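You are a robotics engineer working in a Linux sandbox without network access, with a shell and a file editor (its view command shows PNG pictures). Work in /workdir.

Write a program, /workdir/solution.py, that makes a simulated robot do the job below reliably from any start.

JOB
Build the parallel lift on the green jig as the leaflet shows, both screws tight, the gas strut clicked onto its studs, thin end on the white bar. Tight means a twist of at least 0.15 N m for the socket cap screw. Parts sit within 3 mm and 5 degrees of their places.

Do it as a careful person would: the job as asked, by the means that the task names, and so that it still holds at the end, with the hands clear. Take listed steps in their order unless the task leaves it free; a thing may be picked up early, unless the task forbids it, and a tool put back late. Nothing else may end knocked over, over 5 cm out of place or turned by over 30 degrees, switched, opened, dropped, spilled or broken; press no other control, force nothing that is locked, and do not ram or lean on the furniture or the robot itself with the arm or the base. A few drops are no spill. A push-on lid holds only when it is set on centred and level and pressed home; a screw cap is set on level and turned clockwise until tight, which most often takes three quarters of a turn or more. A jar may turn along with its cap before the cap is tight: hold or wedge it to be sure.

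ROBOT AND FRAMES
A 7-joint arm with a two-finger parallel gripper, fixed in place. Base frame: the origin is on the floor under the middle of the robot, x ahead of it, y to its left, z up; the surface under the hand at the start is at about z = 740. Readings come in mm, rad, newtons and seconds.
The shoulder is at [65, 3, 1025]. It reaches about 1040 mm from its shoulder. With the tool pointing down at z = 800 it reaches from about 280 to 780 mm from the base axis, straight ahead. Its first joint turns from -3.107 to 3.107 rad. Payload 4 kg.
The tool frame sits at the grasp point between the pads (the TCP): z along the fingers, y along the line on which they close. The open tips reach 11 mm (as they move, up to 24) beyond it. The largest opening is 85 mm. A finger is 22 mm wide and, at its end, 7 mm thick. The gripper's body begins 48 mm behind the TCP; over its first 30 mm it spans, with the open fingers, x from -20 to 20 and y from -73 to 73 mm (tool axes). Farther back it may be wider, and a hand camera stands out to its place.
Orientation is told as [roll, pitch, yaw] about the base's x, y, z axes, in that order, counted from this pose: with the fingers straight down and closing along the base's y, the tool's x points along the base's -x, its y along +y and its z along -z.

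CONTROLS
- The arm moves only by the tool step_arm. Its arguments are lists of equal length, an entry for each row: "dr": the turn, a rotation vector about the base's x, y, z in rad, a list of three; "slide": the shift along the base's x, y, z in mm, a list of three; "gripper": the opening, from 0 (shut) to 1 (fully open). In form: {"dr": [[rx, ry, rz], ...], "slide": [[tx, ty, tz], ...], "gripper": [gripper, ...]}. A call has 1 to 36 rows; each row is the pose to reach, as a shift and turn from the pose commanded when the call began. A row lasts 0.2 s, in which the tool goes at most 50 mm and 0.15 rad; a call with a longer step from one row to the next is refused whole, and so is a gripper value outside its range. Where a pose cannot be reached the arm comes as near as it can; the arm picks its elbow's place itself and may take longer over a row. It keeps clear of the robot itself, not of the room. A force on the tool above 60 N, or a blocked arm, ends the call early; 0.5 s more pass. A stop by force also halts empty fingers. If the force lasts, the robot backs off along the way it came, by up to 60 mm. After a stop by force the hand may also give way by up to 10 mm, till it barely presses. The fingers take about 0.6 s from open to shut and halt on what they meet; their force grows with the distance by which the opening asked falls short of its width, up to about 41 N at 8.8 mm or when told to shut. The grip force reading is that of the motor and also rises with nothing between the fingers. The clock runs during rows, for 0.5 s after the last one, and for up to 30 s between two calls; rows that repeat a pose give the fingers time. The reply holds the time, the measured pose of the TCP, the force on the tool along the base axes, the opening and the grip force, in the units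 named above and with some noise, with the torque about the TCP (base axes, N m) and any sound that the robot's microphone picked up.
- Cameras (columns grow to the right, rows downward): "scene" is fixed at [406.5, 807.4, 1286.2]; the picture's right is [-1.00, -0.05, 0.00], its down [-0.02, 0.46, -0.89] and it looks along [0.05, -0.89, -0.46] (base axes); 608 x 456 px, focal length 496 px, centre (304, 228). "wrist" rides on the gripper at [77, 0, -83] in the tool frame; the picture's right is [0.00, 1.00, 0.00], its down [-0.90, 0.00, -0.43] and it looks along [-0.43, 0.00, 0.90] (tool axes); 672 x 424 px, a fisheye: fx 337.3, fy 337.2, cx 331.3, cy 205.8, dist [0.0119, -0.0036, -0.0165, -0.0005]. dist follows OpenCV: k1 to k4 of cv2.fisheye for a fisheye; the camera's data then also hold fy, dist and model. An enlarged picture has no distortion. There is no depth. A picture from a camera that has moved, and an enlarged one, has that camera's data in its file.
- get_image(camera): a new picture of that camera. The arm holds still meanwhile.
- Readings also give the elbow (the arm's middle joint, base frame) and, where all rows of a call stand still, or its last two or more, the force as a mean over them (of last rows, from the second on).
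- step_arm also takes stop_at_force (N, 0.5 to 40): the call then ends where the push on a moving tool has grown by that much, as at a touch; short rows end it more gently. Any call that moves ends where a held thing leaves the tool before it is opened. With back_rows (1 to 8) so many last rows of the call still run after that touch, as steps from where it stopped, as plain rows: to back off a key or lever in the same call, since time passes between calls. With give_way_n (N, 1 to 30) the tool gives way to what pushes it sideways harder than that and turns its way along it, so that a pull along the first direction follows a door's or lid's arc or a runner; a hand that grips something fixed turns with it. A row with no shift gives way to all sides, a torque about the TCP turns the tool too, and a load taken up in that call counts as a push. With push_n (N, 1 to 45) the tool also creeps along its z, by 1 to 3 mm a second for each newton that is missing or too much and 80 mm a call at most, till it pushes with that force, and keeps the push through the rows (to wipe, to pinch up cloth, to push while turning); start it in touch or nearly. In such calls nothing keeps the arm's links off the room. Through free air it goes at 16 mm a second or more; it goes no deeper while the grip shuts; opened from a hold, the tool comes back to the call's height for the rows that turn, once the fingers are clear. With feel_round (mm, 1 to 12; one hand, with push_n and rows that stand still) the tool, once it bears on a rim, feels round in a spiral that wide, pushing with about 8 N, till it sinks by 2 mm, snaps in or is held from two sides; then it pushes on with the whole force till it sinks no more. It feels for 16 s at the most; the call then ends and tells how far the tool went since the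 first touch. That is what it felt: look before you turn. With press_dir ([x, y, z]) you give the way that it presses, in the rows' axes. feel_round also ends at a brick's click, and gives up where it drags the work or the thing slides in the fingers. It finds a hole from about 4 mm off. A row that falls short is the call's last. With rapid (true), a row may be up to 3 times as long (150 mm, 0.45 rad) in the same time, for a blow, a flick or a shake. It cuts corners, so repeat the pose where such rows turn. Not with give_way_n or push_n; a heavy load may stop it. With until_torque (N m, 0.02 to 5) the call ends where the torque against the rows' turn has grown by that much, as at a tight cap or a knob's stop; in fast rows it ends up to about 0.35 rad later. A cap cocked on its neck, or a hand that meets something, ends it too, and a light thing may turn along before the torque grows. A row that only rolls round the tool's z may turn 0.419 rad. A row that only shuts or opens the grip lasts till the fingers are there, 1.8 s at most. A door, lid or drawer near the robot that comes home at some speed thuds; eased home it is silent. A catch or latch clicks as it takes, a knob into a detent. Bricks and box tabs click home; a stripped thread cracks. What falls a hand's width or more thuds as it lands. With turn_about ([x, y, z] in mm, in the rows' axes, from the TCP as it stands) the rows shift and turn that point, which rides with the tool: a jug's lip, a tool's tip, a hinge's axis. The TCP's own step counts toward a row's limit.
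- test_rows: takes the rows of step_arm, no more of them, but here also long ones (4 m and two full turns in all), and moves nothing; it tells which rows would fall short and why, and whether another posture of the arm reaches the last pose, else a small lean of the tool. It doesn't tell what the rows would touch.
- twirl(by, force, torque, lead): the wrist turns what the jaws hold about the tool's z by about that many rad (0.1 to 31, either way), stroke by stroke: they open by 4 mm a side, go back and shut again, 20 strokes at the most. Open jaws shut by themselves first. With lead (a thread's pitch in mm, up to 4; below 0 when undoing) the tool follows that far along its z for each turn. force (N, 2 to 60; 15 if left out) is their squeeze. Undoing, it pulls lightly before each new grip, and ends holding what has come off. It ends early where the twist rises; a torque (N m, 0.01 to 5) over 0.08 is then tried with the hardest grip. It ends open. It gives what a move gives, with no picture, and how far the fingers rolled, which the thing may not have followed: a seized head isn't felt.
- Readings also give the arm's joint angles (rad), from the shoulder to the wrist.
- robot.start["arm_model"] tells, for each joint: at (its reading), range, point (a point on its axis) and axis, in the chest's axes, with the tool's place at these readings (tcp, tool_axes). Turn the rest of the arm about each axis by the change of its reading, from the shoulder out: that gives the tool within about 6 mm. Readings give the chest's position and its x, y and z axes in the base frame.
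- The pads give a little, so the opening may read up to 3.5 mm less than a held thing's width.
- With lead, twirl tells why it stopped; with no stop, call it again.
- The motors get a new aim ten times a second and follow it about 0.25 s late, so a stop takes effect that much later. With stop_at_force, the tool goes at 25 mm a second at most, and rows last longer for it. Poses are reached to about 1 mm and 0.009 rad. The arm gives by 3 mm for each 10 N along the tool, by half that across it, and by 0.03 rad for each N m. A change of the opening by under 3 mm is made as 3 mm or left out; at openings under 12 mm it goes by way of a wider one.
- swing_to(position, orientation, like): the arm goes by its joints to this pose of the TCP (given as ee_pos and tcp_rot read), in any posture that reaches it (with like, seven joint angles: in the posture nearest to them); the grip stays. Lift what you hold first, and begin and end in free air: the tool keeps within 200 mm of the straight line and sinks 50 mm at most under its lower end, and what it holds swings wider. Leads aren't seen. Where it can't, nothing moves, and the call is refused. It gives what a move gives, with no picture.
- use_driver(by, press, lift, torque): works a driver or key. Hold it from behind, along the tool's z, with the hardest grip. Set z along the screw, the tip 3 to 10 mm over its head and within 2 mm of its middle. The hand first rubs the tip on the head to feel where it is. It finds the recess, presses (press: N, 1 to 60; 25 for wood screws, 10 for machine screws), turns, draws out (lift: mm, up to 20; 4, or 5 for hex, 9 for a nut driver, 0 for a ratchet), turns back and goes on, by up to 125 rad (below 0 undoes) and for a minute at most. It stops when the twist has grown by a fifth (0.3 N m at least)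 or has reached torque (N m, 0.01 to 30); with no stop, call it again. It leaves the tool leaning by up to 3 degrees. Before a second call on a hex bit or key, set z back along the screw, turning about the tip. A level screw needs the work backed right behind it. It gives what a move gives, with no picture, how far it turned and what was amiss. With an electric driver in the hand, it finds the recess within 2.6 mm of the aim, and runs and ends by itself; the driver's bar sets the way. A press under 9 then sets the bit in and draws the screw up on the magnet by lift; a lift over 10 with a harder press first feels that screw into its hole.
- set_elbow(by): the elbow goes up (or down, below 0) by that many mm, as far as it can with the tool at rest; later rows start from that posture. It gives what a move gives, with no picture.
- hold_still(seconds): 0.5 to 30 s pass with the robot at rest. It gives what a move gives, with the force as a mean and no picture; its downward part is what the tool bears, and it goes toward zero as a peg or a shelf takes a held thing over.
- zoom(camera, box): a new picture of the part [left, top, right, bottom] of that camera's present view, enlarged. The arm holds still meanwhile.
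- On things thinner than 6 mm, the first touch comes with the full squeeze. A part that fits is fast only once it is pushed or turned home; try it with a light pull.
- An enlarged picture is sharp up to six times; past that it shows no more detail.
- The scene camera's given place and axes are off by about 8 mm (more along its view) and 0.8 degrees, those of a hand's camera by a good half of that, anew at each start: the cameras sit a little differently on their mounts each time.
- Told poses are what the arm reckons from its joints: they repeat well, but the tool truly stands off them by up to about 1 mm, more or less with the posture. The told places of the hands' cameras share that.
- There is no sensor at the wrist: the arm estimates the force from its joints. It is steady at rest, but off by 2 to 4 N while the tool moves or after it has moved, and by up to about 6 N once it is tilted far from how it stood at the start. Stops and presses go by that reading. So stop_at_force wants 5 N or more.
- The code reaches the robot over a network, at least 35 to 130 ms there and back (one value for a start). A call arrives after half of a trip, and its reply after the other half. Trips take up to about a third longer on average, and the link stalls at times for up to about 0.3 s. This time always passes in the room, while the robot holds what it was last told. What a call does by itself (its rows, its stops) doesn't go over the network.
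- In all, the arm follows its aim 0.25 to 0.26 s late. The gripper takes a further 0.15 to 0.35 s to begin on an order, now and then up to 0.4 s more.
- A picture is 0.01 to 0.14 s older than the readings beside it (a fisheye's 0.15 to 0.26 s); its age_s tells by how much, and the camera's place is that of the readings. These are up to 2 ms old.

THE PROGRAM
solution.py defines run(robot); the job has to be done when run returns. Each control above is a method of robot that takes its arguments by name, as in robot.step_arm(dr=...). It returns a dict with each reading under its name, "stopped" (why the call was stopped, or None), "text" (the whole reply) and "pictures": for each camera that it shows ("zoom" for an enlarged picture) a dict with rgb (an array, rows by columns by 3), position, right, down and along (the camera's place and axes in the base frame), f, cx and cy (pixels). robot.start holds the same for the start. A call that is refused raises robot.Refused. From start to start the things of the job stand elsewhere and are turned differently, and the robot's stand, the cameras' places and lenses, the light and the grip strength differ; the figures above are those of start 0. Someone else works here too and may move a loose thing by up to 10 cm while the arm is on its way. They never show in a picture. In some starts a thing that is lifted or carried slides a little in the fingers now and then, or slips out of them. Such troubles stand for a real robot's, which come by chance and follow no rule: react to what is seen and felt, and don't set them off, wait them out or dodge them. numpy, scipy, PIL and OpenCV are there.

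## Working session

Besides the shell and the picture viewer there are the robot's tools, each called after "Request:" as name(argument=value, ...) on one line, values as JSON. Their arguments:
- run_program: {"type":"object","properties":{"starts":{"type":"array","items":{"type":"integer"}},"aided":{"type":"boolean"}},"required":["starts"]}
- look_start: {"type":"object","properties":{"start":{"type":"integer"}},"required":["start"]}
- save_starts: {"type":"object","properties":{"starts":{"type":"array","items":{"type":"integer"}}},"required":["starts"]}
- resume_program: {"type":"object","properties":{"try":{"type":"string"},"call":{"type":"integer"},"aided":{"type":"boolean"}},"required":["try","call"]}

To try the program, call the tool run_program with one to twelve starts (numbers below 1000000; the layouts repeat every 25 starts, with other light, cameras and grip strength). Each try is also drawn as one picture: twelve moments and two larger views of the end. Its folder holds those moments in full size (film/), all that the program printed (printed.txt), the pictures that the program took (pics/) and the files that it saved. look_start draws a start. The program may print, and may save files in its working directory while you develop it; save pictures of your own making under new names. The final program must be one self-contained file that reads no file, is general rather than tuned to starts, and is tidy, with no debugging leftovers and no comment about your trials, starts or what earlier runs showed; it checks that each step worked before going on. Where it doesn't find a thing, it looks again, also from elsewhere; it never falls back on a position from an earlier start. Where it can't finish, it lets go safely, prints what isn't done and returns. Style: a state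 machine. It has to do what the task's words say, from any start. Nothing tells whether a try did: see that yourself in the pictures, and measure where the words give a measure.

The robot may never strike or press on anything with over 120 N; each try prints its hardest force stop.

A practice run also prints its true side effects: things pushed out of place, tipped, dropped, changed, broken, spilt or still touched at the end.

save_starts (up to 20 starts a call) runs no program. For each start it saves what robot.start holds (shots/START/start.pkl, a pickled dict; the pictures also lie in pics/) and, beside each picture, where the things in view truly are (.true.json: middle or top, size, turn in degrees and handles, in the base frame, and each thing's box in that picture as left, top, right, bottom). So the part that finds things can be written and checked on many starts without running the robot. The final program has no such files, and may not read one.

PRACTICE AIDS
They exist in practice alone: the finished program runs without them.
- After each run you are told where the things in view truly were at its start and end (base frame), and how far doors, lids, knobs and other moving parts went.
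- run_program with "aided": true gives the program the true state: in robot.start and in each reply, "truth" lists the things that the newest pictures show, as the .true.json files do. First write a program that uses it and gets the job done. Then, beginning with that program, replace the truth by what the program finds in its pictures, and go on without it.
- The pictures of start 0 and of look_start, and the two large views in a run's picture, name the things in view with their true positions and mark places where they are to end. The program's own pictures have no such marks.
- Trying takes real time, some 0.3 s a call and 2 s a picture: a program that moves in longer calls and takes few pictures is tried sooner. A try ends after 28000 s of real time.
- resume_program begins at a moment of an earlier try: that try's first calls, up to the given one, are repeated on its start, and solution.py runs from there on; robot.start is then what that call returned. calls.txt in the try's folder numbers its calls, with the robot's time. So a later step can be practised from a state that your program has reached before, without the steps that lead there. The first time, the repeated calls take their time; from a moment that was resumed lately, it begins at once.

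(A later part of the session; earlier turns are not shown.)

```bash
cd /workdir; cat src/c_hand.py src/f_eye.py
```

```text
# ---------------------------------------------------------------------------------------
# The arm and its hand
# ---------------------------------------------------------------------------------------

UPPER_ARM, FOREARM, WRIST_TO_TCP = 420.8, 314.3, 309.5
JOINT_GIVE = np.array([0.5e-6] * 4 + [2e-6] * 3)
FULL_OPENING = 85.0
SETTLING_ROWS = 4
HARDEST_PUSH = 53
CAMERA_MOUNT = pose((77, 0, -83), np.array([[0, -0.903, -0.43], [1, 0, 0], [0, -0.43, 0.903]]))


def tip_reach(opening):
    """How far the finger tips stand beyond the TCP."""
    return float(np.interp(opening, [0, 10, 20, 30, 40, 50, 60, 85],
                           [24.1, 24.4, 24.2, 23.7, 22.7, 21.1, 18.9, 11.1]))


def finger_parts(opening):
    """The corners of convex pieces that make up the fingers, in the tool's frame."""
    tip, inner = tip_reach(opening), opening / 2
    knuckle = np.interp(opening, [0, 85], [62, 69]), np.interp(opening, [0, 85], [-63, -84])
    pieces = (([(inner, tip), (inner + 7.5, tip), (inner + 14.5, tip - 37), (inner, tip - 38)], 11),
              ([(inner + 2, tip - 38), (inner + 15, tip - 37), (inner + 32, tip - 47), knuckle,
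                (30, -85)], 13.5),
              ([(inner + 1, tip - 41), (inner + 14, tip - 41), (20, -80), (7, -80)], 20))
    return [np.array([(x, side * y, z) for y, z in outline for x in (-half, half)])
            for outline, half in pieces for side in (1, -1)]


@functools.lru_cache(maxsize=None)
def gripper_balls(opening):
    """Centres and radii of balls that cover the fingers, the hand, its camera and the wrist."""
    skin = []
    for part, spacing in zip(finger_parts(opening), (4, 4, 8, 8, 9, 9)):
        front, back = part[::2], part[1::2]
        rim = np.vstack([segment(a, b, spacing)[:-1] for a, b in zip(front, np.roll(front, 1, 0))])
        skin += [rim + shift for shift in segment(np.zeros(3), back[0] - front[0], spacing)]
    bulk = ([(x, y, -64, 17) for x in (-6, 6) for y in (-18, 0, 18)]
            + [(0, 0, -z, 46) for z in (108, 135)] + [(0, 0, -z, 54) for z in range(170, 380, 35)]
            + [(x, y, z, 19) for x in (70, 94) for y in (-9, 9) for z in (-88, -110)]
            + [(-48, 0, z, 19) for z in (-90, -115)] + [(55, y, -160, 36) for y in (-22, 22)])
    balls = np.vstack([np.pad(np.vstack(skin), ((0, 0), (0, 1))), bulk])
    return balls[:, :3], balls[:, 3]


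def fisheye_pixels(camera, lens, points):
    """Where points lie in the wrist camera's whole picture."""
    p = apply(inverse(camera), points)
    off_axis = np.arctan2(np.linalg.norm(p[:, :2], axis=1), p[:, 2])
    return [lens["cx"], lens["cy"]] + lens["f"] * off_axis[:, None] * unit(p[:, :2])


class Hand:
    """Moves the tool and keeps its latest readings."""

    def __init__(self, robot):
        self.robot = robot
        self.model = robot.start["arm_model"]
        self.chest = np.array(robot.start["chest position"], float)
        first_joint = self.model["point"][0]
        self.shoulder = self.chest + [first_joint[0], first_joint[1], 0.0]
        self.asked_opening = FULL_OPENING
        self.sounds = []
        self.pressed_to = None
        self.note(robot.start)

    def note(self, reply):
        self.reply = reply
        axes = Rotation.from_euler("xyz", reply["tcp_rot"]).as_matrix() @ TOOL_DOWN
        self.pose = pose(reply["ee_pos"], axes)
        self.force = np.array(reply["wrist_force"], float)
        self.joints = np.array(reply["joint angles"], float)
        self.opening = reply["width"]
        if reply.get("heard"):
            self.sounds.append(str(reply["heard"]))
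        return reply

    @property
    def place(self):
        return self.pose[:3, 3]

    def azimuth(self, place):
        return bearing(place - self.shoulder)

    def round_shoulder(self, radius, azimuth, height):
        return self.shoulder * [1, 1, 0] + radius * level(azimuth) + EZ * height

    def posture(self, tool):
        """Joint angles for a pose with the elbow upright, and the reach that is left."""
        d = tool[:3, 3] - WRIST_TO_TCP * tool[:3, 2] - self.shoulder
        span = np.linalg.norm(d)
        cosine = (span ** 2 - UPPER_ARM ** 2 - FOREARM ** 2) / (2 * UPPER_ARM * FOREARM)
        elbow = np.arccos(np.clip(cosine, -1, 1))
        lift = np.arctan2(np.hypot(d[0], d[1]), d[2]) - np.arctan2(
            FOREARM * np.sin(elbow), UPPER_ARM + FOREARM * np.cos(elbow))
        m = (rot(EZ * bearing(d)) @ rot(EY * (lift + elbow))).T @ tool[:3, :3] * [-1, -1, 1]
        wrist = [-np.arctan2(m[1, 2], m[0, 2]), np.arccos(np.clip(m[2, 2], -1, 1)),
                 -np.arctan2(m[2, 1], -m[2, 0])]
        if abs(wrist[0]) > 2.0:
            wrist = [wrap(wrist[0] + np.pi), -wrist[1], wrap(wrist[2] + np.pi)]
        return np.array([bearing(d), lift, 0.0, elbow, *wrist]), UPPER_ARM + FOREARM - span

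    def strain(self, tool):
        """How awkward a pose is for the arm: 0 at ease, infinite out of reach."""
        q, spare = self.posture(tool)
        if spare < 2.5 or q[3] > 2.48 or abs(q[5]) > 1.95 or abs(q[6]) > 2.85 or q[1] < -0.1:
            return np.inf
        return (max(0, 1 - spare / 35) ** 2 * 2 + max(0, 0.45 - q[5]) * 2
                + max(0, abs(q[6]) - 2.2) * 1.5 + max(0, q[3] - 2.15) * 4
                + max(0, 0.1 - q[1]) * 5 + 0.12 * abs(q[6]))

    def balls(self, tool, opening):
        """Balls that cover the hand and the forearm at a pose."""
        centres, radii = gripper_balls(round(opening))
        q = self.posture(tool)[0]
        elbow = self.shoulder + UPPER_ARM * (level(q[0]) * np.sin(q[1]) + EZ * np.cos(q[1]))
        forearm = np.linspace(apply(tool, -EZ * WRIST_TO_TCP), elbow, 8)
        return np.vstack([apply(tool, centres), forearm]), np.r_[radii, [60] * 8]

    def compliance(self):
        """How far the TCP gives for each newton on it, as a 3 x 3 matrix."""
        moved, points, axes = np.eye(4), [], []
        for at, point, axis, angle in zip(self.model["at"], self.model["point"],
                                          self.model["axis"], self.joints):
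            points.append(apply(moved, point))
            axes.append(moved[:3, :3] @ axis)
            turn = rot(np.array(axis) * (angle - at))
            moved = moved @ pose(point - turn @ point, turn)
        jacobian = np.cross(axes, apply(moved, self.model["tcp"]) - np.array(points)).T
        along = self.pose[:3, 2]
        return jacobian * JOINT_GIVE @ jacobian.T + 0.15 * (np.eye(3) + np.outer(along, along))

    def rows(self, slides, turns=None, **options):
        turns = np.zeros((len(slides), 3)) if turns is None else turns
        return self.note(self.robot.step_arm(
            dr=np.asarray(turns, float).tolist(), slide=np.asarray(slides, float).tolist(),
            gripper=[float(self.asked_opening / FULL_OPENING)] * len(slides), **options))

    def polar(self, tool):
        """A pose as radius, azimuth, height, twist and lean, the last two from the arm's plane."""
        azimuth = self.azimuth(tool[:3, 3])
        heading, lean = heading_and_lean(rot(-EZ * azimuth) @ tool[:3, :3])
        wrist = self.joints[6] if tool is self.pose else self.posture(tool)[0][6]
        return np.array([np.linalg.norm((tool[:3, 3] - self.shoulder)[:2]), azimuth, tool[2, 3],
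                         wrist + wrap(heading - wrist), lean[0], lean[1]])

    def way(self, start, end, stride=45.0):
        """Poses from start to end round the shoulder, a row's step apart."""
        first = self.polar(start)
        change = self.polar(end) - first
        length = np.linalg.norm(change[:3] * [1, first[0] + max(change[0], 0), 1])
        turn = abs(change[1] + change[3]) + np.linalg.norm(change[4:]) + abs(change[1]) / 2
        count = int(max(length / stride, turn / 0.135)) + 1
        poses = []
        for radius, azimuth, height, twist, *lean in first + np.outer(np.arange(1, count + 1) / count, change):
            poses.append(pose(self.round_shoulder(radius, azimuth, height),
                              rot(EZ * azimuth) @ rot([*lean, 0]) @ tool_axes(twist)))
        return poses

    def route(self, *stations, stride=45.0):
        return [step for start, end in zip((self.pose,) + stations, stations)
                for step in self.way(start, end, stride)]

    def follow(self, poses, **options):
        """Runs through poses; tells whether it did so without a stop."""
        for first in range(0, len(poses), 36 - SETTLING_ROWS):
            chunk = poses[first:first + 36 - SETTLING_ROWS]
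            chunk = chunk + chunk[-1:] * SETTLING_ROWS
            turns = [rotvec(t[:3, :3] @ self.pose[:3, :3].T) for t in chunk]
            if self.rows([t[:3, 3] - self.place for t in chunk], turns, **options)["stopped"]:
                return False
            if not self.is_at(chunk[-1], 6.0):
                return False
        return True

    def is_at(self, tool, within):
        return (np.linalg.norm(tool[:3, 3] - self.place) < within
                and angle_between(tool, self.pose) < within / 100)

    def go(self, *stations, stride=45.0):
        """Moves through free air by way of the given poses."""
        if not self.follow(self.route(*stations, stride=stride)):
            raise Trouble("the arm did not get where it was sent (%s)" % self.reply["stopped"])

    def feel(self, tool, force=8.0):
        """Moves slowly to a pose; tells whether it got there without touching anything."""
        return self.follow(self.way(self.pose, tool, 4.0), stop_at_force=force)

    def settle(self, tool, within=0.45, tries=4):
        """Works off the small error that is left after a move."""
        for _ in range(tries):
            error = tool[:3, 3] - self.place
            turn = rotvec(tool[:3, :3] @ self.pose[:3, :3].T)
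            if max(np.hypot(*error[:2]), abs(error[2]) / 2, 70 * np.linalg.norm(turn)) < within:
                break
            self.rows([0.75 * error] * SETTLING_ROWS, [0.75 * turn] * SETTLING_ROWS)

    def lift(self, by):
        count = int(abs(by) / 20) + 1
        self.rows([EZ * by * (k + 1) / count for k in range(count)])

    def grip(self, opening):
        self.asked_opening = opening
        self.rows(np.zeros((2, 3)))

    def raise_elbow(self):
        if abs(self.joints[2]) > 0.3:
            self.note(self.robot.set_elbow(by=200))

    def swing(self, tool):
        """Goes by the joints to a pose, into the posture with the elbow upright."""
        angles = Rotation.from_matrix(tool[:3, :3] @ TOOL_DOWN).as_euler("xyz")
        self.note(self.robot.swing_to(position=tool[:3, 3].tolist(), orientation=angles.tolist(),
                                      like=self.posture(tool)[0].tolist()))

    def press(self, xy, floor, limit, step=2.5, until=None, steady=False):
        """Pushes straight down over xy till the TCP is at the floor or the force at its limit.

        The arm's give would take the tool aside, so the aim is set off against it; a steady
        push also steers back to the spot of the first touch. The push is taken off again.
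        """
        give = self.compliance()[:, 2]
        rest, aim, spot, steer = self.force[2], self.place.copy(), None, np.zeros(2)
        for _ in range(60):
            sag = max(0.0, self.place[2] - aim[2])
            sag += step / 2 if sag > 1.5 else 0.0
            drop = min(step, max(0.8, self.place[2] - floor + 0.4))
            new = np.r_[xy + steer - give[:2] / give[2] * sag, aim[2] - drop]
            stopped = self.rows([new - aim])["stopped"]
            aim = self.place.copy() if stopped else new
            force = self.force[2] - rest
            if (stopped or force > limit or self.force[2] > HARDEST_PUSH or self.place[2] < floor
                    or (until and until(force))):
                break
            if steady and force > 8:
                spot = self.place[:2] if spot is None else spot
                drift = self.place[:2] - spot
                steer = np.clip(steer - (drift - np.clip(drift, -0.3, 0.3)), -4, 4)
        self.pressed_to = self.place[2]
        self.rows([np.r_[xy, self.place[2]] - aim])

    def feel_round(self, push):
        """Seeks the hole under the held part, and pushes it in."""
        self.rows(np.zeros((2, 3)), push_n=push, feel_round=4, press_dir=[0, 0, -1])
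        self.pressed_to = self.place[2]
        self.rows([EZ * push / 2])


# ---------------------------------------------------------------------------------------
# The camera on the hand
# ---------------------------------------------------------------------------------------

SURVEY_BOX = (166, 5, 496, 335)


class Eye:
    """Takes enlarged pictures with the wrist camera."""

    def __init__(self, robot, hand):
        self.robot, self.hand = robot, hand
        self.lens = robot.start["pictures"]["wrist"]
        self.correction = np.eye(4)
        self.table_colour = None

    def overlook(self, radius, azimuth, height, pitch):
        """The tool's pose that puts the camera at a place round the shoulder."""
        axes = tool_axes(azimuth, pitch)
        return pose(self.hand.round_shoulder(radius, azimuth, height) - axes @ CAMERA_MOUNT[:3, 3],
                    axes)

    def shoot(self, box):
        reply = self.robot.zoom(camera="wrist", box=[int(edge) for edge in box])
        return reply["pictures"]["zoom"], self.hand.pose, self.hand.opening

    def develop(self, shot):
        return View(*shot, self.table_colour, self.correction)

    def view(self, points, margin):
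        """A view of the points and of a margin round them, from where the hand is."""
        camera = self.hand.pose @ CAMERA_MOUNT @ self.correction
        pixels = fisheye_pixels(camera, self.lens, points)
        border = margin * self.lens["f"] / np.linalg.norm(points.mean(axis=0) - camera[:3, 3])
        size = np.array(self.lens["rgb"].shape[1::-1])
        half = np.clip(np.ptp(pixels, axis=0).max() / 2 + border, 50, size[1] / 2 - 1)
        middle = np.clip((pixels.min(axis=0) + pixels.max(axis=0)) / 2, half, size - half)
        return self.develop(self.shoot([*(middle - half), *(middle + half)]))
```

```bash
cd /workdir; cat src/e_planner.py
```

```text
# ---------------------------------------------------------------------------------------
# Planning grasps and ways
# ---------------------------------------------------------------------------------------

PAD_HALF = 11.0
LEAST_GAP = 0.6
ROOMY = 7.0
SIGHT_LINES = np.array([(-np.sin(slant), 0, np.cos(slant)) for slant in (0.01, 0.2, 0.4, 0.54)])


class Grasp:
    """A tool pose in the frame of a thing.

    Its use is to "place" the thing exactly, or only to "shift" it, to "pluck" it out of a corner,
    to "tip" it over, to "drag" it, or to "nudge" it with the shut finger tips.
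    """

    def __init__(self, tool, width, cost, use):
        self.tool, self.width, self.cost, self.use = tool, width, cost, use


def pinches(rest, points, width, depths, pitches, rolls=(0,), headings=(0, np.pi), use="place"):
    """Grasps of a resting thing at points, the pads reaching down past them by a depth.

    Points and depths that come earlier in their lists are preferred.
    """
    found = []
    pitches = sorted({side * pitch for pitch in pitches for side in (1, -1)})
    for (i, point), (k, depth), pitch, roll, heading in itertools.product(
            enumerate(points), enumerate(depths), pitches, rolls, headings):
        depth = (depth - (width / 2 + 10) * abs(np.sin(roll))) / np.cos(roll)
        sine, cosine = abs(np.sin(pitch)), np.cos(pitch)
        aside = max(0, PAD_HALF - depth / (sine + cosine)) * min(1, abs(pitch) / 0.7)
        bite = (depth - (PAD_HALF - aside) * sine) / cosine
        if bite > 2:
            axes = tool_axes(heading, pitch, roll)
            on_pad = np.array([-np.sign(pitch) * aside, 0, tip_reach(width) - bite])
            tool = inverse(rest) @ pose(apply(rest, point) - axes @ on_pad, axes)
            cost = (0.2 * i + 0.5 * k + 1.2 * abs(pitch) + 3 * abs(roll) + 0.3 * (pitch < 0)
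                    + {"shift": 1, "pluck": 5}.get(use, 0))
            found.append(Grasp(tool, width, cost, use))
    return sorted(found, key=lambda grasp: grasp.cost)


def upset_grasps(shape, rest):
    """Grasps from which an upset thing can be tipped over."""
    if shape.round_about_z:
        width = 2 * shape.blocks[0].half[0]
        return pinches(rest, [EZ * 7], width, [5, 9], (0.3, 0.5, 0.65, 0.8),
                       headings=(np.pi / 2, -np.pi / 2), use="tip")
    middle, width = (8.5, 17) if shape is STRUT else (10, 28 if rest[2, 2] < -0.9 else 20)
    return pinches(rest, [(x, 0, middle) for x in np.array([0, 14, -14]) - 20 * (shape is STRUT)],
                   width, [7.4, 4.5], (0, 0.3, 0.6), (0, 0.15, -0.15, 0.3, -0.3), use="tip")


def laying_pose(thing):
    """The pose in which to let a thing go on the table; from it an upset one falls over."""
    shape = thing.shape
    if not thing.upset:
        return thing.rest
    angle = shape.upsets[thing.posture - shape.fair_rests]
    return shape.rolled(angle - np.sign(angle) * (1.3 if shape.round_about_z else 0.92))


@functools.lru_cache(maxsize=None)
def grasps_of(shape, posture):
    if posture >= shape.fair_rests:
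        return upset_grasps(shape, shape.rests[posture])
    flat, side = np.eye(4), shape.rests[posture]

    def end_to_end(length, depths):
        return pinches(side, [(0, y, length / 2) for y in (0, 5, -5, 8.5, -8.5)], length, depths,
                       (0, 0.2, 0.4, 0.6), headings=(np.pi / 2, -np.pi / 2), use="shift")

    def skew(height, width, depth):
        return pinches(side, [(0, y, height) for y in (0, 6, -6)], width, [depth], (0, 0.3),
                       headings=[k * np.pi / 6 for k in range(12) if k % 3], use="pluck")

    if shape is DOWEL and posture == 0:
        return pinches(flat, [EZ * 38], 10, [12], (0, 0.2, 0.4, 0.6), headings=[0])
    if shape is DOWEL:
        return (pinches(side, [EZ * 33, EZ * 25], 10, [4.2], (0, 0.3, 0.7, 0.85))
                + pinches(side, [EZ * 25, EZ * 12, EZ * 42], 10, [4.2, 2.8], (0, 0.3), (0, 0.2, -0.2),
                          use="shift")
                + end_to_end(50, [4.2, 2.5]))
    if shape is BUSH and posture == 0:
        return pinches(flat, [EZ * 22.5], 22.8, [5.5, 9], (0, 0.2, 0.4, 0.6, 0.8), headings=[0])
    if shape is BUSH:
        return (pinches(side, [EZ * 22.5], 22.8, [9.5], (0, 0.3, 0.6, 0.75, 0.9))
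                + pinches(side, [EZ * 22.5], 22.8, [7, 4], (0, 0.3), (0, 0.2, -0.2), use="shift")
                + end_to_end(25, [8, 3]) + skew(15, 29, 7))
    if shape is SCREW:
        return (pinches(side, [EZ * 25], 13, [6.0], (0, 0.25, 0.5, 0.75, 0.84, 0.95), (0, 0.15, -0.15))
                + pinches(side, [EZ * 25], 13, [4.5, 3], (0, 0.25, 0.5), use="shift")
                + pinches(side, [EZ * 7], 7.8, [3.8, 2.5], [0], use="shift")
                + end_to_end(28, [4.8, 3]) + skew(23, 20, 4.5))
    if shape is PLATE:
        points = [(x, 0, 4) for x in (0, 12, -12, 30, -30, 44, -44)]
        return (pinches(flat, points, 42, [6.5, 3.2], (0, 0.15, 0.3, 0.45, 0.6, 0.75, 0.9, 1.05))
                + pinches(flat, points[:3], 42, [9.5, 13], (0, 0.3, 0.6), (0.14, -0.14, 0.28, -0.28),
                          use="shift"))
    if shape is STRUT:
        return (pinches(flat, [(x, 0, 8.5) for x in (-20, -8, -34, 2, -48)], 17, [7.4],
                        (0, 0.2, 0.4, 0.6, 0.8, 1.0), (0, 0.22, -0.22))
                + pinches(flat, [(x, 0, 8.5) for x in (-20, -8, -34)], 17, [4.5], (0, 0.3), use="shift")
                + pinches(flat, [(x, 0, 8) for x in (-STRUT_SOCKET, STRUT_SOCKET)], 17.6, [6.5],
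                          (0.5, 0.75, 1.0, 1.15), headings=np.arange(16) * np.pi / 8, use="drag"))
    return (pinches(flat, [(x, 0, 12) for x in (0, 12, -12, 26, -26)], 28, [9, 3.2],
                    (0, 0.2, 0.4, 0.6, 0.8))
            + pinches(flat, [(x, 0, 10) for x in (110, -110, 55, -55)], 28, [8.5], (0, 0.3, 0.6, 0.9),
                      (0, 0.15, -0.15), use="drag"))


def touches(thing):
    """Ways to lay an edge of the shut finger tips on top of a thing."""
    found = []
    for block, share in itertools.product(thing.shape.blocks, (0, 0.7, -0.7)):
        longest = np.eye(3)[block.half.argmax()] * block.half
        plumb = apply(thing.pose @ block.frame, share * longest) + np.outer(np.arange(0, 40, 0.3), EZ)
        top = plumb[thing.distance(plumb) < 0.3][-1]
        for k, pitch in itertools.product(range(12), (0.08, 0.4, 0.75)):
            axes = tool_axes(k * np.pi / 6, pitch)
            tool = pose(top - axes @ [4 - PAD_HALF, 0, tip_reach(0)], axes)
            found.append(Grasp(inverse(thing.pose) @ tool, 0, 2 * pitch + abs(share)
                               + (thing.corners[:, 2].max() - top[2]) / 6, "nudge"))
    return sorted(found, key=lambda grasp: grasp.cost)


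def likenesses(shape, at):
    """The poses in which a shape looks just as it does at this one."""
    if shape.round_about_z and abs(at[2, 2]) > 0.85:
        return [at @ flat_pose(0, 0, 0, k * np.pi / 8) for k in range(16)]
    if shape is DOWEL:
        return [at, at @ pose(EZ * 50, rot(EX * np.pi))]
    return [at, at @ flat_pose(0, 0, 0, np.pi)] if shape.spin < np.pi else [at]


def as_gripped(grasp, lay):
    """A thing's pose in the tool's frame once the jaws have centred it and squared it up."""
    pads, error = EZ * (tip_reach(grasp.width) - 5), lay @ grasp.tool
    return (pose(apply(error, pads) * [1, 0, 1], rot(EY * rotvec(error[:3, :3])[1]))
            @ pose(-pads) @ inverse(grasp.tool))


class Stance:
    """How the hand stands at one end of a move: the thing's pose, and the opening there."""

    def __init__(self, cost=np.inf, at=None, opening=None):
        self.cost, self.at, self.opening = cost, at, opening


class Move:
    """A way to take a thing from one stance to another; final if that is its place."""

    def __init__(self, thing, grasp, source, target, final):
        self.thing, self.grasp, self.final = thing, grasp, final
        self.source, self.target = source, target
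        self.cost = grasp.cost + source.cost + target.cost


def cheapest(options):
    options = [option for option in options if option and np.isfinite(option.cost)]
    return min(options, key=lambda option: option.cost, default=None)


class Planner:
    """Chooses grasps and ways that the arm reaches and that keep clear of the known things."""

    def __init__(self, hand):
        self.hand = hand
        self.things = []
        self.floor = TABLE_HEIGHT
        self.table = None

    def others(self, thing):
        return [other for other in self.things if other is not thing]

    def gap(self, balls, things, most=ROOMY):
        for thing in things:
            most = thing.gap(*balls, most)
        return most

    def stance(self, shape, at, grasp, things):
        """The cost of holding a thing at a pose and of opening the fingers there."""
        tool = at @ grasp.tool
        strain = self.hand.strain(tool) + min(self.hand.strain(raised(tool, 45)), 1e9) / 2
        if strain > 50 or tool[2, 2] > -0.35:
            return Stance()
        strain += 1.5 * np.arccos(min(1, -(SIGHT_LINES @ tool[2, :3]).min()))
        shut = self.gap(self.hand.balls(tool, grasp.width), things)
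        best = Stance()
        for play in (7, 4.5, 2.5) if shut >= LEAST_GAP else ():
            opening = grasp.width + 2 * play
            centres, radii = balls = self.hand.balls(tool, opening)
            gap = min(shut, self.gap(balls, things))
            if (gap >= LEAST_GAP and (centres[:, 2] - radii).min() > self.floor + 0.2
                    and self.gap(balls, [Thing(shape, at)]) > (1.5 if grasp.use == "place" else -3)):
                cost = strain + 2.5 * (1 - gap / ROOMY) ** 2 + 0.15 * (7 - play)
                best = cheapest([best, Stance(cost, at, opening)])
                if gap > 4.5:
                    break
        return best

    def best_stance(self, shape, poses, grasp, things):
        best = Stance()
        strains = [self.hand.strain(at @ grasp.tool) for at in poses]
        for k in np.argsort(strains):
            if strains[k] < best.cost:
                best = cheapest([best, self.stance(shape, poses[k], grasp, things)]) or best
        return best

    def sources(self, thing, things, drags=False):
        """Each grasp by which a thing can be taken where it lies, with its stance."""
        poses = likenesses(thing.shape, thing.pose)
        for grasp in grasps_of(thing.shape, thing.posture):
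            if (grasp.use == "drag") == drags:
                stance = self.best_stance(thing.shape, poses, grasp, things)
                if np.isfinite(stance.cost):
                    yield grasp, stance

    def best_sources(self, thing, things, count, drags=False):
        return sorted(self.sources(thing, things, drags), key=lambda p: p[0].cost + p[1].cost)[:count]

    def direct(self, thing, slot, things, targets):
        """The best move of a thing straight to its place; targets remembers the stances there."""
        best = None
        for grasp in grasps_of(thing.shape, thing.posture):
            if grasp.use != "place" or best and grasp.cost > best.cost:
                continue
            if grasp not in targets:
                targets[grasp] = Stance()
                for k, short in enumerate(slot.release_heights):
                    stance = self.best_stance(
                        thing.shape, likenesses(thing.shape, raised(slot.pose, short)), grasp, things)
                    stance.cost += 0.5 * k
                    targets[grasp] = cheapest([targets[grasp], stance]) or stance
            if grasp.cost + targets[grasp].cost < (best.cost if best else np.inf):
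                source = self.best_stance(thing.shape, likenesses(thing.shape, thing.pose), grasp, things)
                best = cheapest([best, Move(thing, grasp, source, targets[grasp], True)])
        if best and thing.askew:
            best.cost += 12
        return best

    def free_poses(self, thing, things):
        """Poses in which a thing could lie on the bare table, within easy reach."""
        laying, spots = laying_pose(thing), []
        for radius, azimuth in itertools.product(range(380, 741, 40), np.arange(-1.1, 1.11, 0.07)):
            spot = self.hand.round_shoulder(radius, azimuth, self.floor + 8)
            edge = cv2.pointPolygonTest(self.table, (spot[0], spot[1]), True)
            room = min(edge, self.gap((spot[None], np.zeros(1)), things, thing.shape.radius + 55))
            if room > min(thing.shape.radius, 60) + 15:
                spots.append((np.linalg.norm(spot - thing.centre) / 8 - room, tuple(spot)))
        chosen = []
        for _, spot in sorted(spots):
            if len(chosen) < 7 and all(np.linalg.norm(np.subtract(spot, c)) > 70 for c in chosen):
                chosen.append(spot)
        for spot, k in itertools.product(chosen, range(min(12, len(thing.shape.yaws(laying))))):
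            at = flat_pose(0, 0, self.floor, k * np.pi / 6) @ laying
            laid = Thing(thing.shape, shifted(at, (spot - apply(at, thing.shape.centre)) * [1, 1, 0]))
            if self.gap((laid.shell, np.zeros(len(laid.shell))), things, 15) >= 15:
                yield laid

    def staging(self, thing, slot, things, targets, grasps=None):
        """A move that lays a thing down elsewhere, so that it can go to its place from there."""
        grasps = grasps or self.best_sources(thing, things, 60 if thing.upset else 12)
        onward, slot = [], None if thing.upset else slot
        for laid in self.free_poses(thing, things) if grasps else ():
            move = self.direct(laid, slot, things, targets) if slot else None
            if move or not slot:
                onward.append(((move.cost if move else 0)
                               + np.linalg.norm(laid.centre - thing.centre) / 400, laid.pose))
        best = None
        for cost, at in sorted(onward, key=lambda option: option[0])[:30]:
            for (grasp, source), drop in itertools.product(grasps, (0, 3, 6.5, 10)):
                if not best or cost + drop + grasp.cost + source.cost < best.cost:
                    target = self.best_stance(
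                        thing.shape, likenesses(thing.shape, raised(at, drop)), grasp, things)
                    target.cost += cost + drop
                    best = cheapest([best, Move(thing, grasp, source, target, False)])
        return best

    def dragging(self, thing, things):
        """A move that draws a thing nearer along the table, and turns it towards the arm."""
        moves = []
        grasps = self.best_sources(thing, things, 3, drags=True)
        azimuth = self.hand.azimuth(thing.centre)
        for (grasp, source), pull, aside, turn in itertools.product(
                grasps, (60, 110, 160), (-0.6, 0, 0.6), (-0.5, 0, 0.5)):
            held_at = apply(source.at @ grasp.tool, EZ * 20)
            at = (pose(held_at - pull * level(azimuth + aside)) @ flat_pose(0, 0, 0, turn)
                  @ pose(-held_at) @ source.at)
            target = self.stance(thing.shape, at, grasp, things)
            if np.isfinite(target.cost) and self.is_free(
                    self.hand.way(source.at @ grasp.tool, at @ grasp.tool, 15), target.opening,
                    Thing(thing.shape, inverse(grasp.tool)), things, 4):
                centre = apply(at, thing.shape.centre)
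                target.cost += (self.hand.polar(pose(centre))[0] / 30
                                + 3 * abs(np.sin(bearing(at[:3, 0]) - self.hand.azimuth(centre))))
                moves.append(Move(thing, grasp, source, target, False))
        return cheapest(moves)

    def nudging(self, thing, things):
        """A move that draws a thing, with the finger tips on its top, to where it can be taken."""
        def room(at):
            shell = Thing(thing.shape, at).shell
            return self.gap((shell, np.zeros(len(shell))), things, 0)

        ends = []
        for k, length in itertools.product(range(12), (14, 30)):
            way = [shifted(thing.pose, level(k * np.pi / 6) * length * s) for s in (0, 0.5, 1)]
            moved = Thing(thing.shape, way[-1])
            if (min(map(room, way)) > room(thing.pose) - 1
                    and cv2.pointPolygonTest(self.table, tuple(moved.centre[:2]), True) > 25):
                ends.append((min([grasp.cost + stance.cost for grasp, stance
                                  in self.sources(moved, things)], default=30) - length / 15, way))
        grasps = [grasp for grasp in touches(thing)
                  if self.hand.strain(thing.pose @ grasp.tool) < 2.5
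                  and self.is_free([thing.pose @ grasp.tool], 0, None, things, LEAST_GAP)]
        for (cost, way), grasp in itertools.product(sorted(ends, key=lambda end: end[0]), grasps):
            if self.is_free([at @ grasp.tool for at in way], 0, None, things, LEAST_GAP):
                return Move(thing, grasp, Stance(0.0, way[0], 0), Stance(cost, way[-1], 0), False)
        return None

    def next_move(self, parts, slot):
        """The best move towards filling a slot with one of the parts."""
        targets = {part: {} for part in parts}
        move = cheapest(self.direct(part, slot, self.others(part), targets[part]) for part in parts)
        if move and move.cost < 6:
            return move
        staged = cheapest(self.staging(part, slot, self.others(part), targets[part]) for part in parts)
        if staged:
            staged.cost += 1
        return (cheapest([move, staged])
                or cheapest(self.dragging(part, self.others(part)) for part in parts)
                or cheapest(self.nudging(part, self.others(part)) for part in parts))

    def rescue(self, part, coming, slot, slots):
        """A move that takes a part away, if a coming thing would leave no good grasp of it."""
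        if coming.distance(part.shell).min() > 90:
            return None
        now = self.others(part)
        if any(grasp.cost + stance.cost < 5 for grasp, stance in self.sources(part, now + [coming])):
            return None
        grasps = self.best_sources(part, now, 12)
        later = [s.thing for s in slots[:slots.index(slot)] if not s.filled]
        return self.staging(part, None, now + later, {}, grasps) if grasps else None

    def is_free(self, poses, opening, load, things, margin):
        """Whether the arm reaches the poses, with the hand and its load clear of the things."""
        if any(np.isinf(self.hand.strain(tool)) for tool in poses):
            return False
        for tool in poses:
            centres, radii = self.hand.balls(tool, opening)
            if load:
                shell = apply(tool, load.shell)
                centres, radii = np.vstack([centres, shell]), np.r_[radii, np.zeros(len(shell))]
            if self.gap((centres, radii), things, margin) < margin:
                return False
        return True

    def lowest(self, tool, opening, load):
        centres, radii = self.hand.balls(tool, opening)
        return min((centres[:, 2] - radii).min(), apply(tool, load.shell)[:, 2].min() if load else np.inf)

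    def stations(self, end, opening, load):
        """Poses by way of which the tool gets to the end: up, across and down."""
        hand = self.hand
        if self.lowest(hand.pose, opening, load) > self.floor + 70 < self.lowest(end, opening, load):
            if self.is_free(hand.way(hand.pose, end, 25), opening, load, self.things, 12):
                return [end]
        for height, pull in sorted(itertools.product((76, 100, 130, 170, 220, 290), (0, 40, 100, 180, 280)),
                                   key=sum):
            ends = []
            for tool in (hand.pose, end):
                rise = max(0, self.floor + height - self.lowest(tool, opening, load))
                clear = max(0, min(rise, self.floor + 68 - self.lowest(tool, opening, load)))
                inward = min(pull, max(0, hand.polar(tool)[0] - 430))
                ends.append((raised(tool, clear if inward else rise),
                             shifted(tool, EZ * rise - inward * level(hand.azimuth(tool[:3, 3])))))
            high = [*ends[0], *ends[1][::-1]]
            across = [step for a, b in zip(high, high[1:]) for step in hand.way(a, b, 25)]
            if self.is_free(across[1:-1], opening, load, self.things, 6):
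                return [t for t, after in zip(high, high[1:] + [end]) if not np.allclose(t, after)] + [end]
        return None

    def vantages(self, points, axes, distance, opening, load, lens, wanted):
        """Poses from which the camera sees the points, near the given axes and line of sight."""
        target = points.mean(axis=0)
        outward = np.cross(level(self.hand.azimuth(target)), EZ)
        options = []
        for lean, scale, slant, side in itertools.product(
                (0, 0.15, -0.15, 0.3, -0.3, 0.5, 0.75), (1, 0.85, 1.25), (0.08, 0.2, 0.32, 0.44, 0.54),
                (0, 0.2, -0.2, 0.4, -0.4)):
            leaning = rot(outward * lean) @ axes
            sight = leaning @ unit(np.array([-np.tan(slant), np.tan(side), 1]))
            tool = pose(target - scale * distance * sight - leaning @ CAMERA_MOUNT[:3, 3], leaning)
            cost = (3 * np.arccos(min(1, sight @ wanted)) + 4 * abs(lean) + abs(scale - 1)
                    + self.hand.strain(tool) / 2)
            options.append((cost, tool))
        for cost, tool in sorted(options, key=lambda option: option[0]):
            if np.isinf(cost):
                return
            pixels = fisheye_pixels(tool @ CAMERA_MOUNT, lens, points)
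            if pixels.min() < 22 or pixels[:, 0].max() > 640 or pixels[:, 1].max() > 255:
                continue
            rays = np.linspace(points, apply(tool, CAMERA_MOUNT[:3, 3]), 40)[5:].reshape(-1, 3)
            hiding = [t for t in self.things if t.shape in (KEY, LEAFLET)]
            hiding += [Thing(load.shape, tool @ load.pose)] if load else []
            if (self.gap((rays, np.zeros(len(rays))), hiding) > 3
                    and self.lowest(tool, opening, load) > self.floor + 30
                    and self.is_free([tool], opening, load, self.things, 9)):
                yield tool

    def poke(self, point, radius, opening):
        """The pose in which the finger tips lie on a level disc round a point."""
        options = []
        for k, pitch in itertools.product(range(-5, 6), (0, 0.1, 0.2, 0.3)):
            heading = self.hand.azimuth(point) + k * np.pi / 8
            axes = rot(np.cross(level(self.hand.azimuth(point)), EZ) * pitch) @ tool_axes(heading)
            tool = pose(point + EZ * radius * np.tan(pitch) - axes[:, 2] * tip_reach(opening), axes)
            cost = self.hand.strain(tool) + self.hand.strain(raised(tool, 40)) / 2 + 4 * pitch + 0.1 * abs(k)
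            if np.isfinite(cost):
                gap = self.gap(self.hand.balls(raised(tool, 4), opening), self.things, 3.5)
                options.append(Stance(cost + 3.5 - gap, tool))
        best = cheapest(options)
        if not best:
            raise Trouble("the finger tips cannot reach a place that has to be pressed")
        return best.at
```

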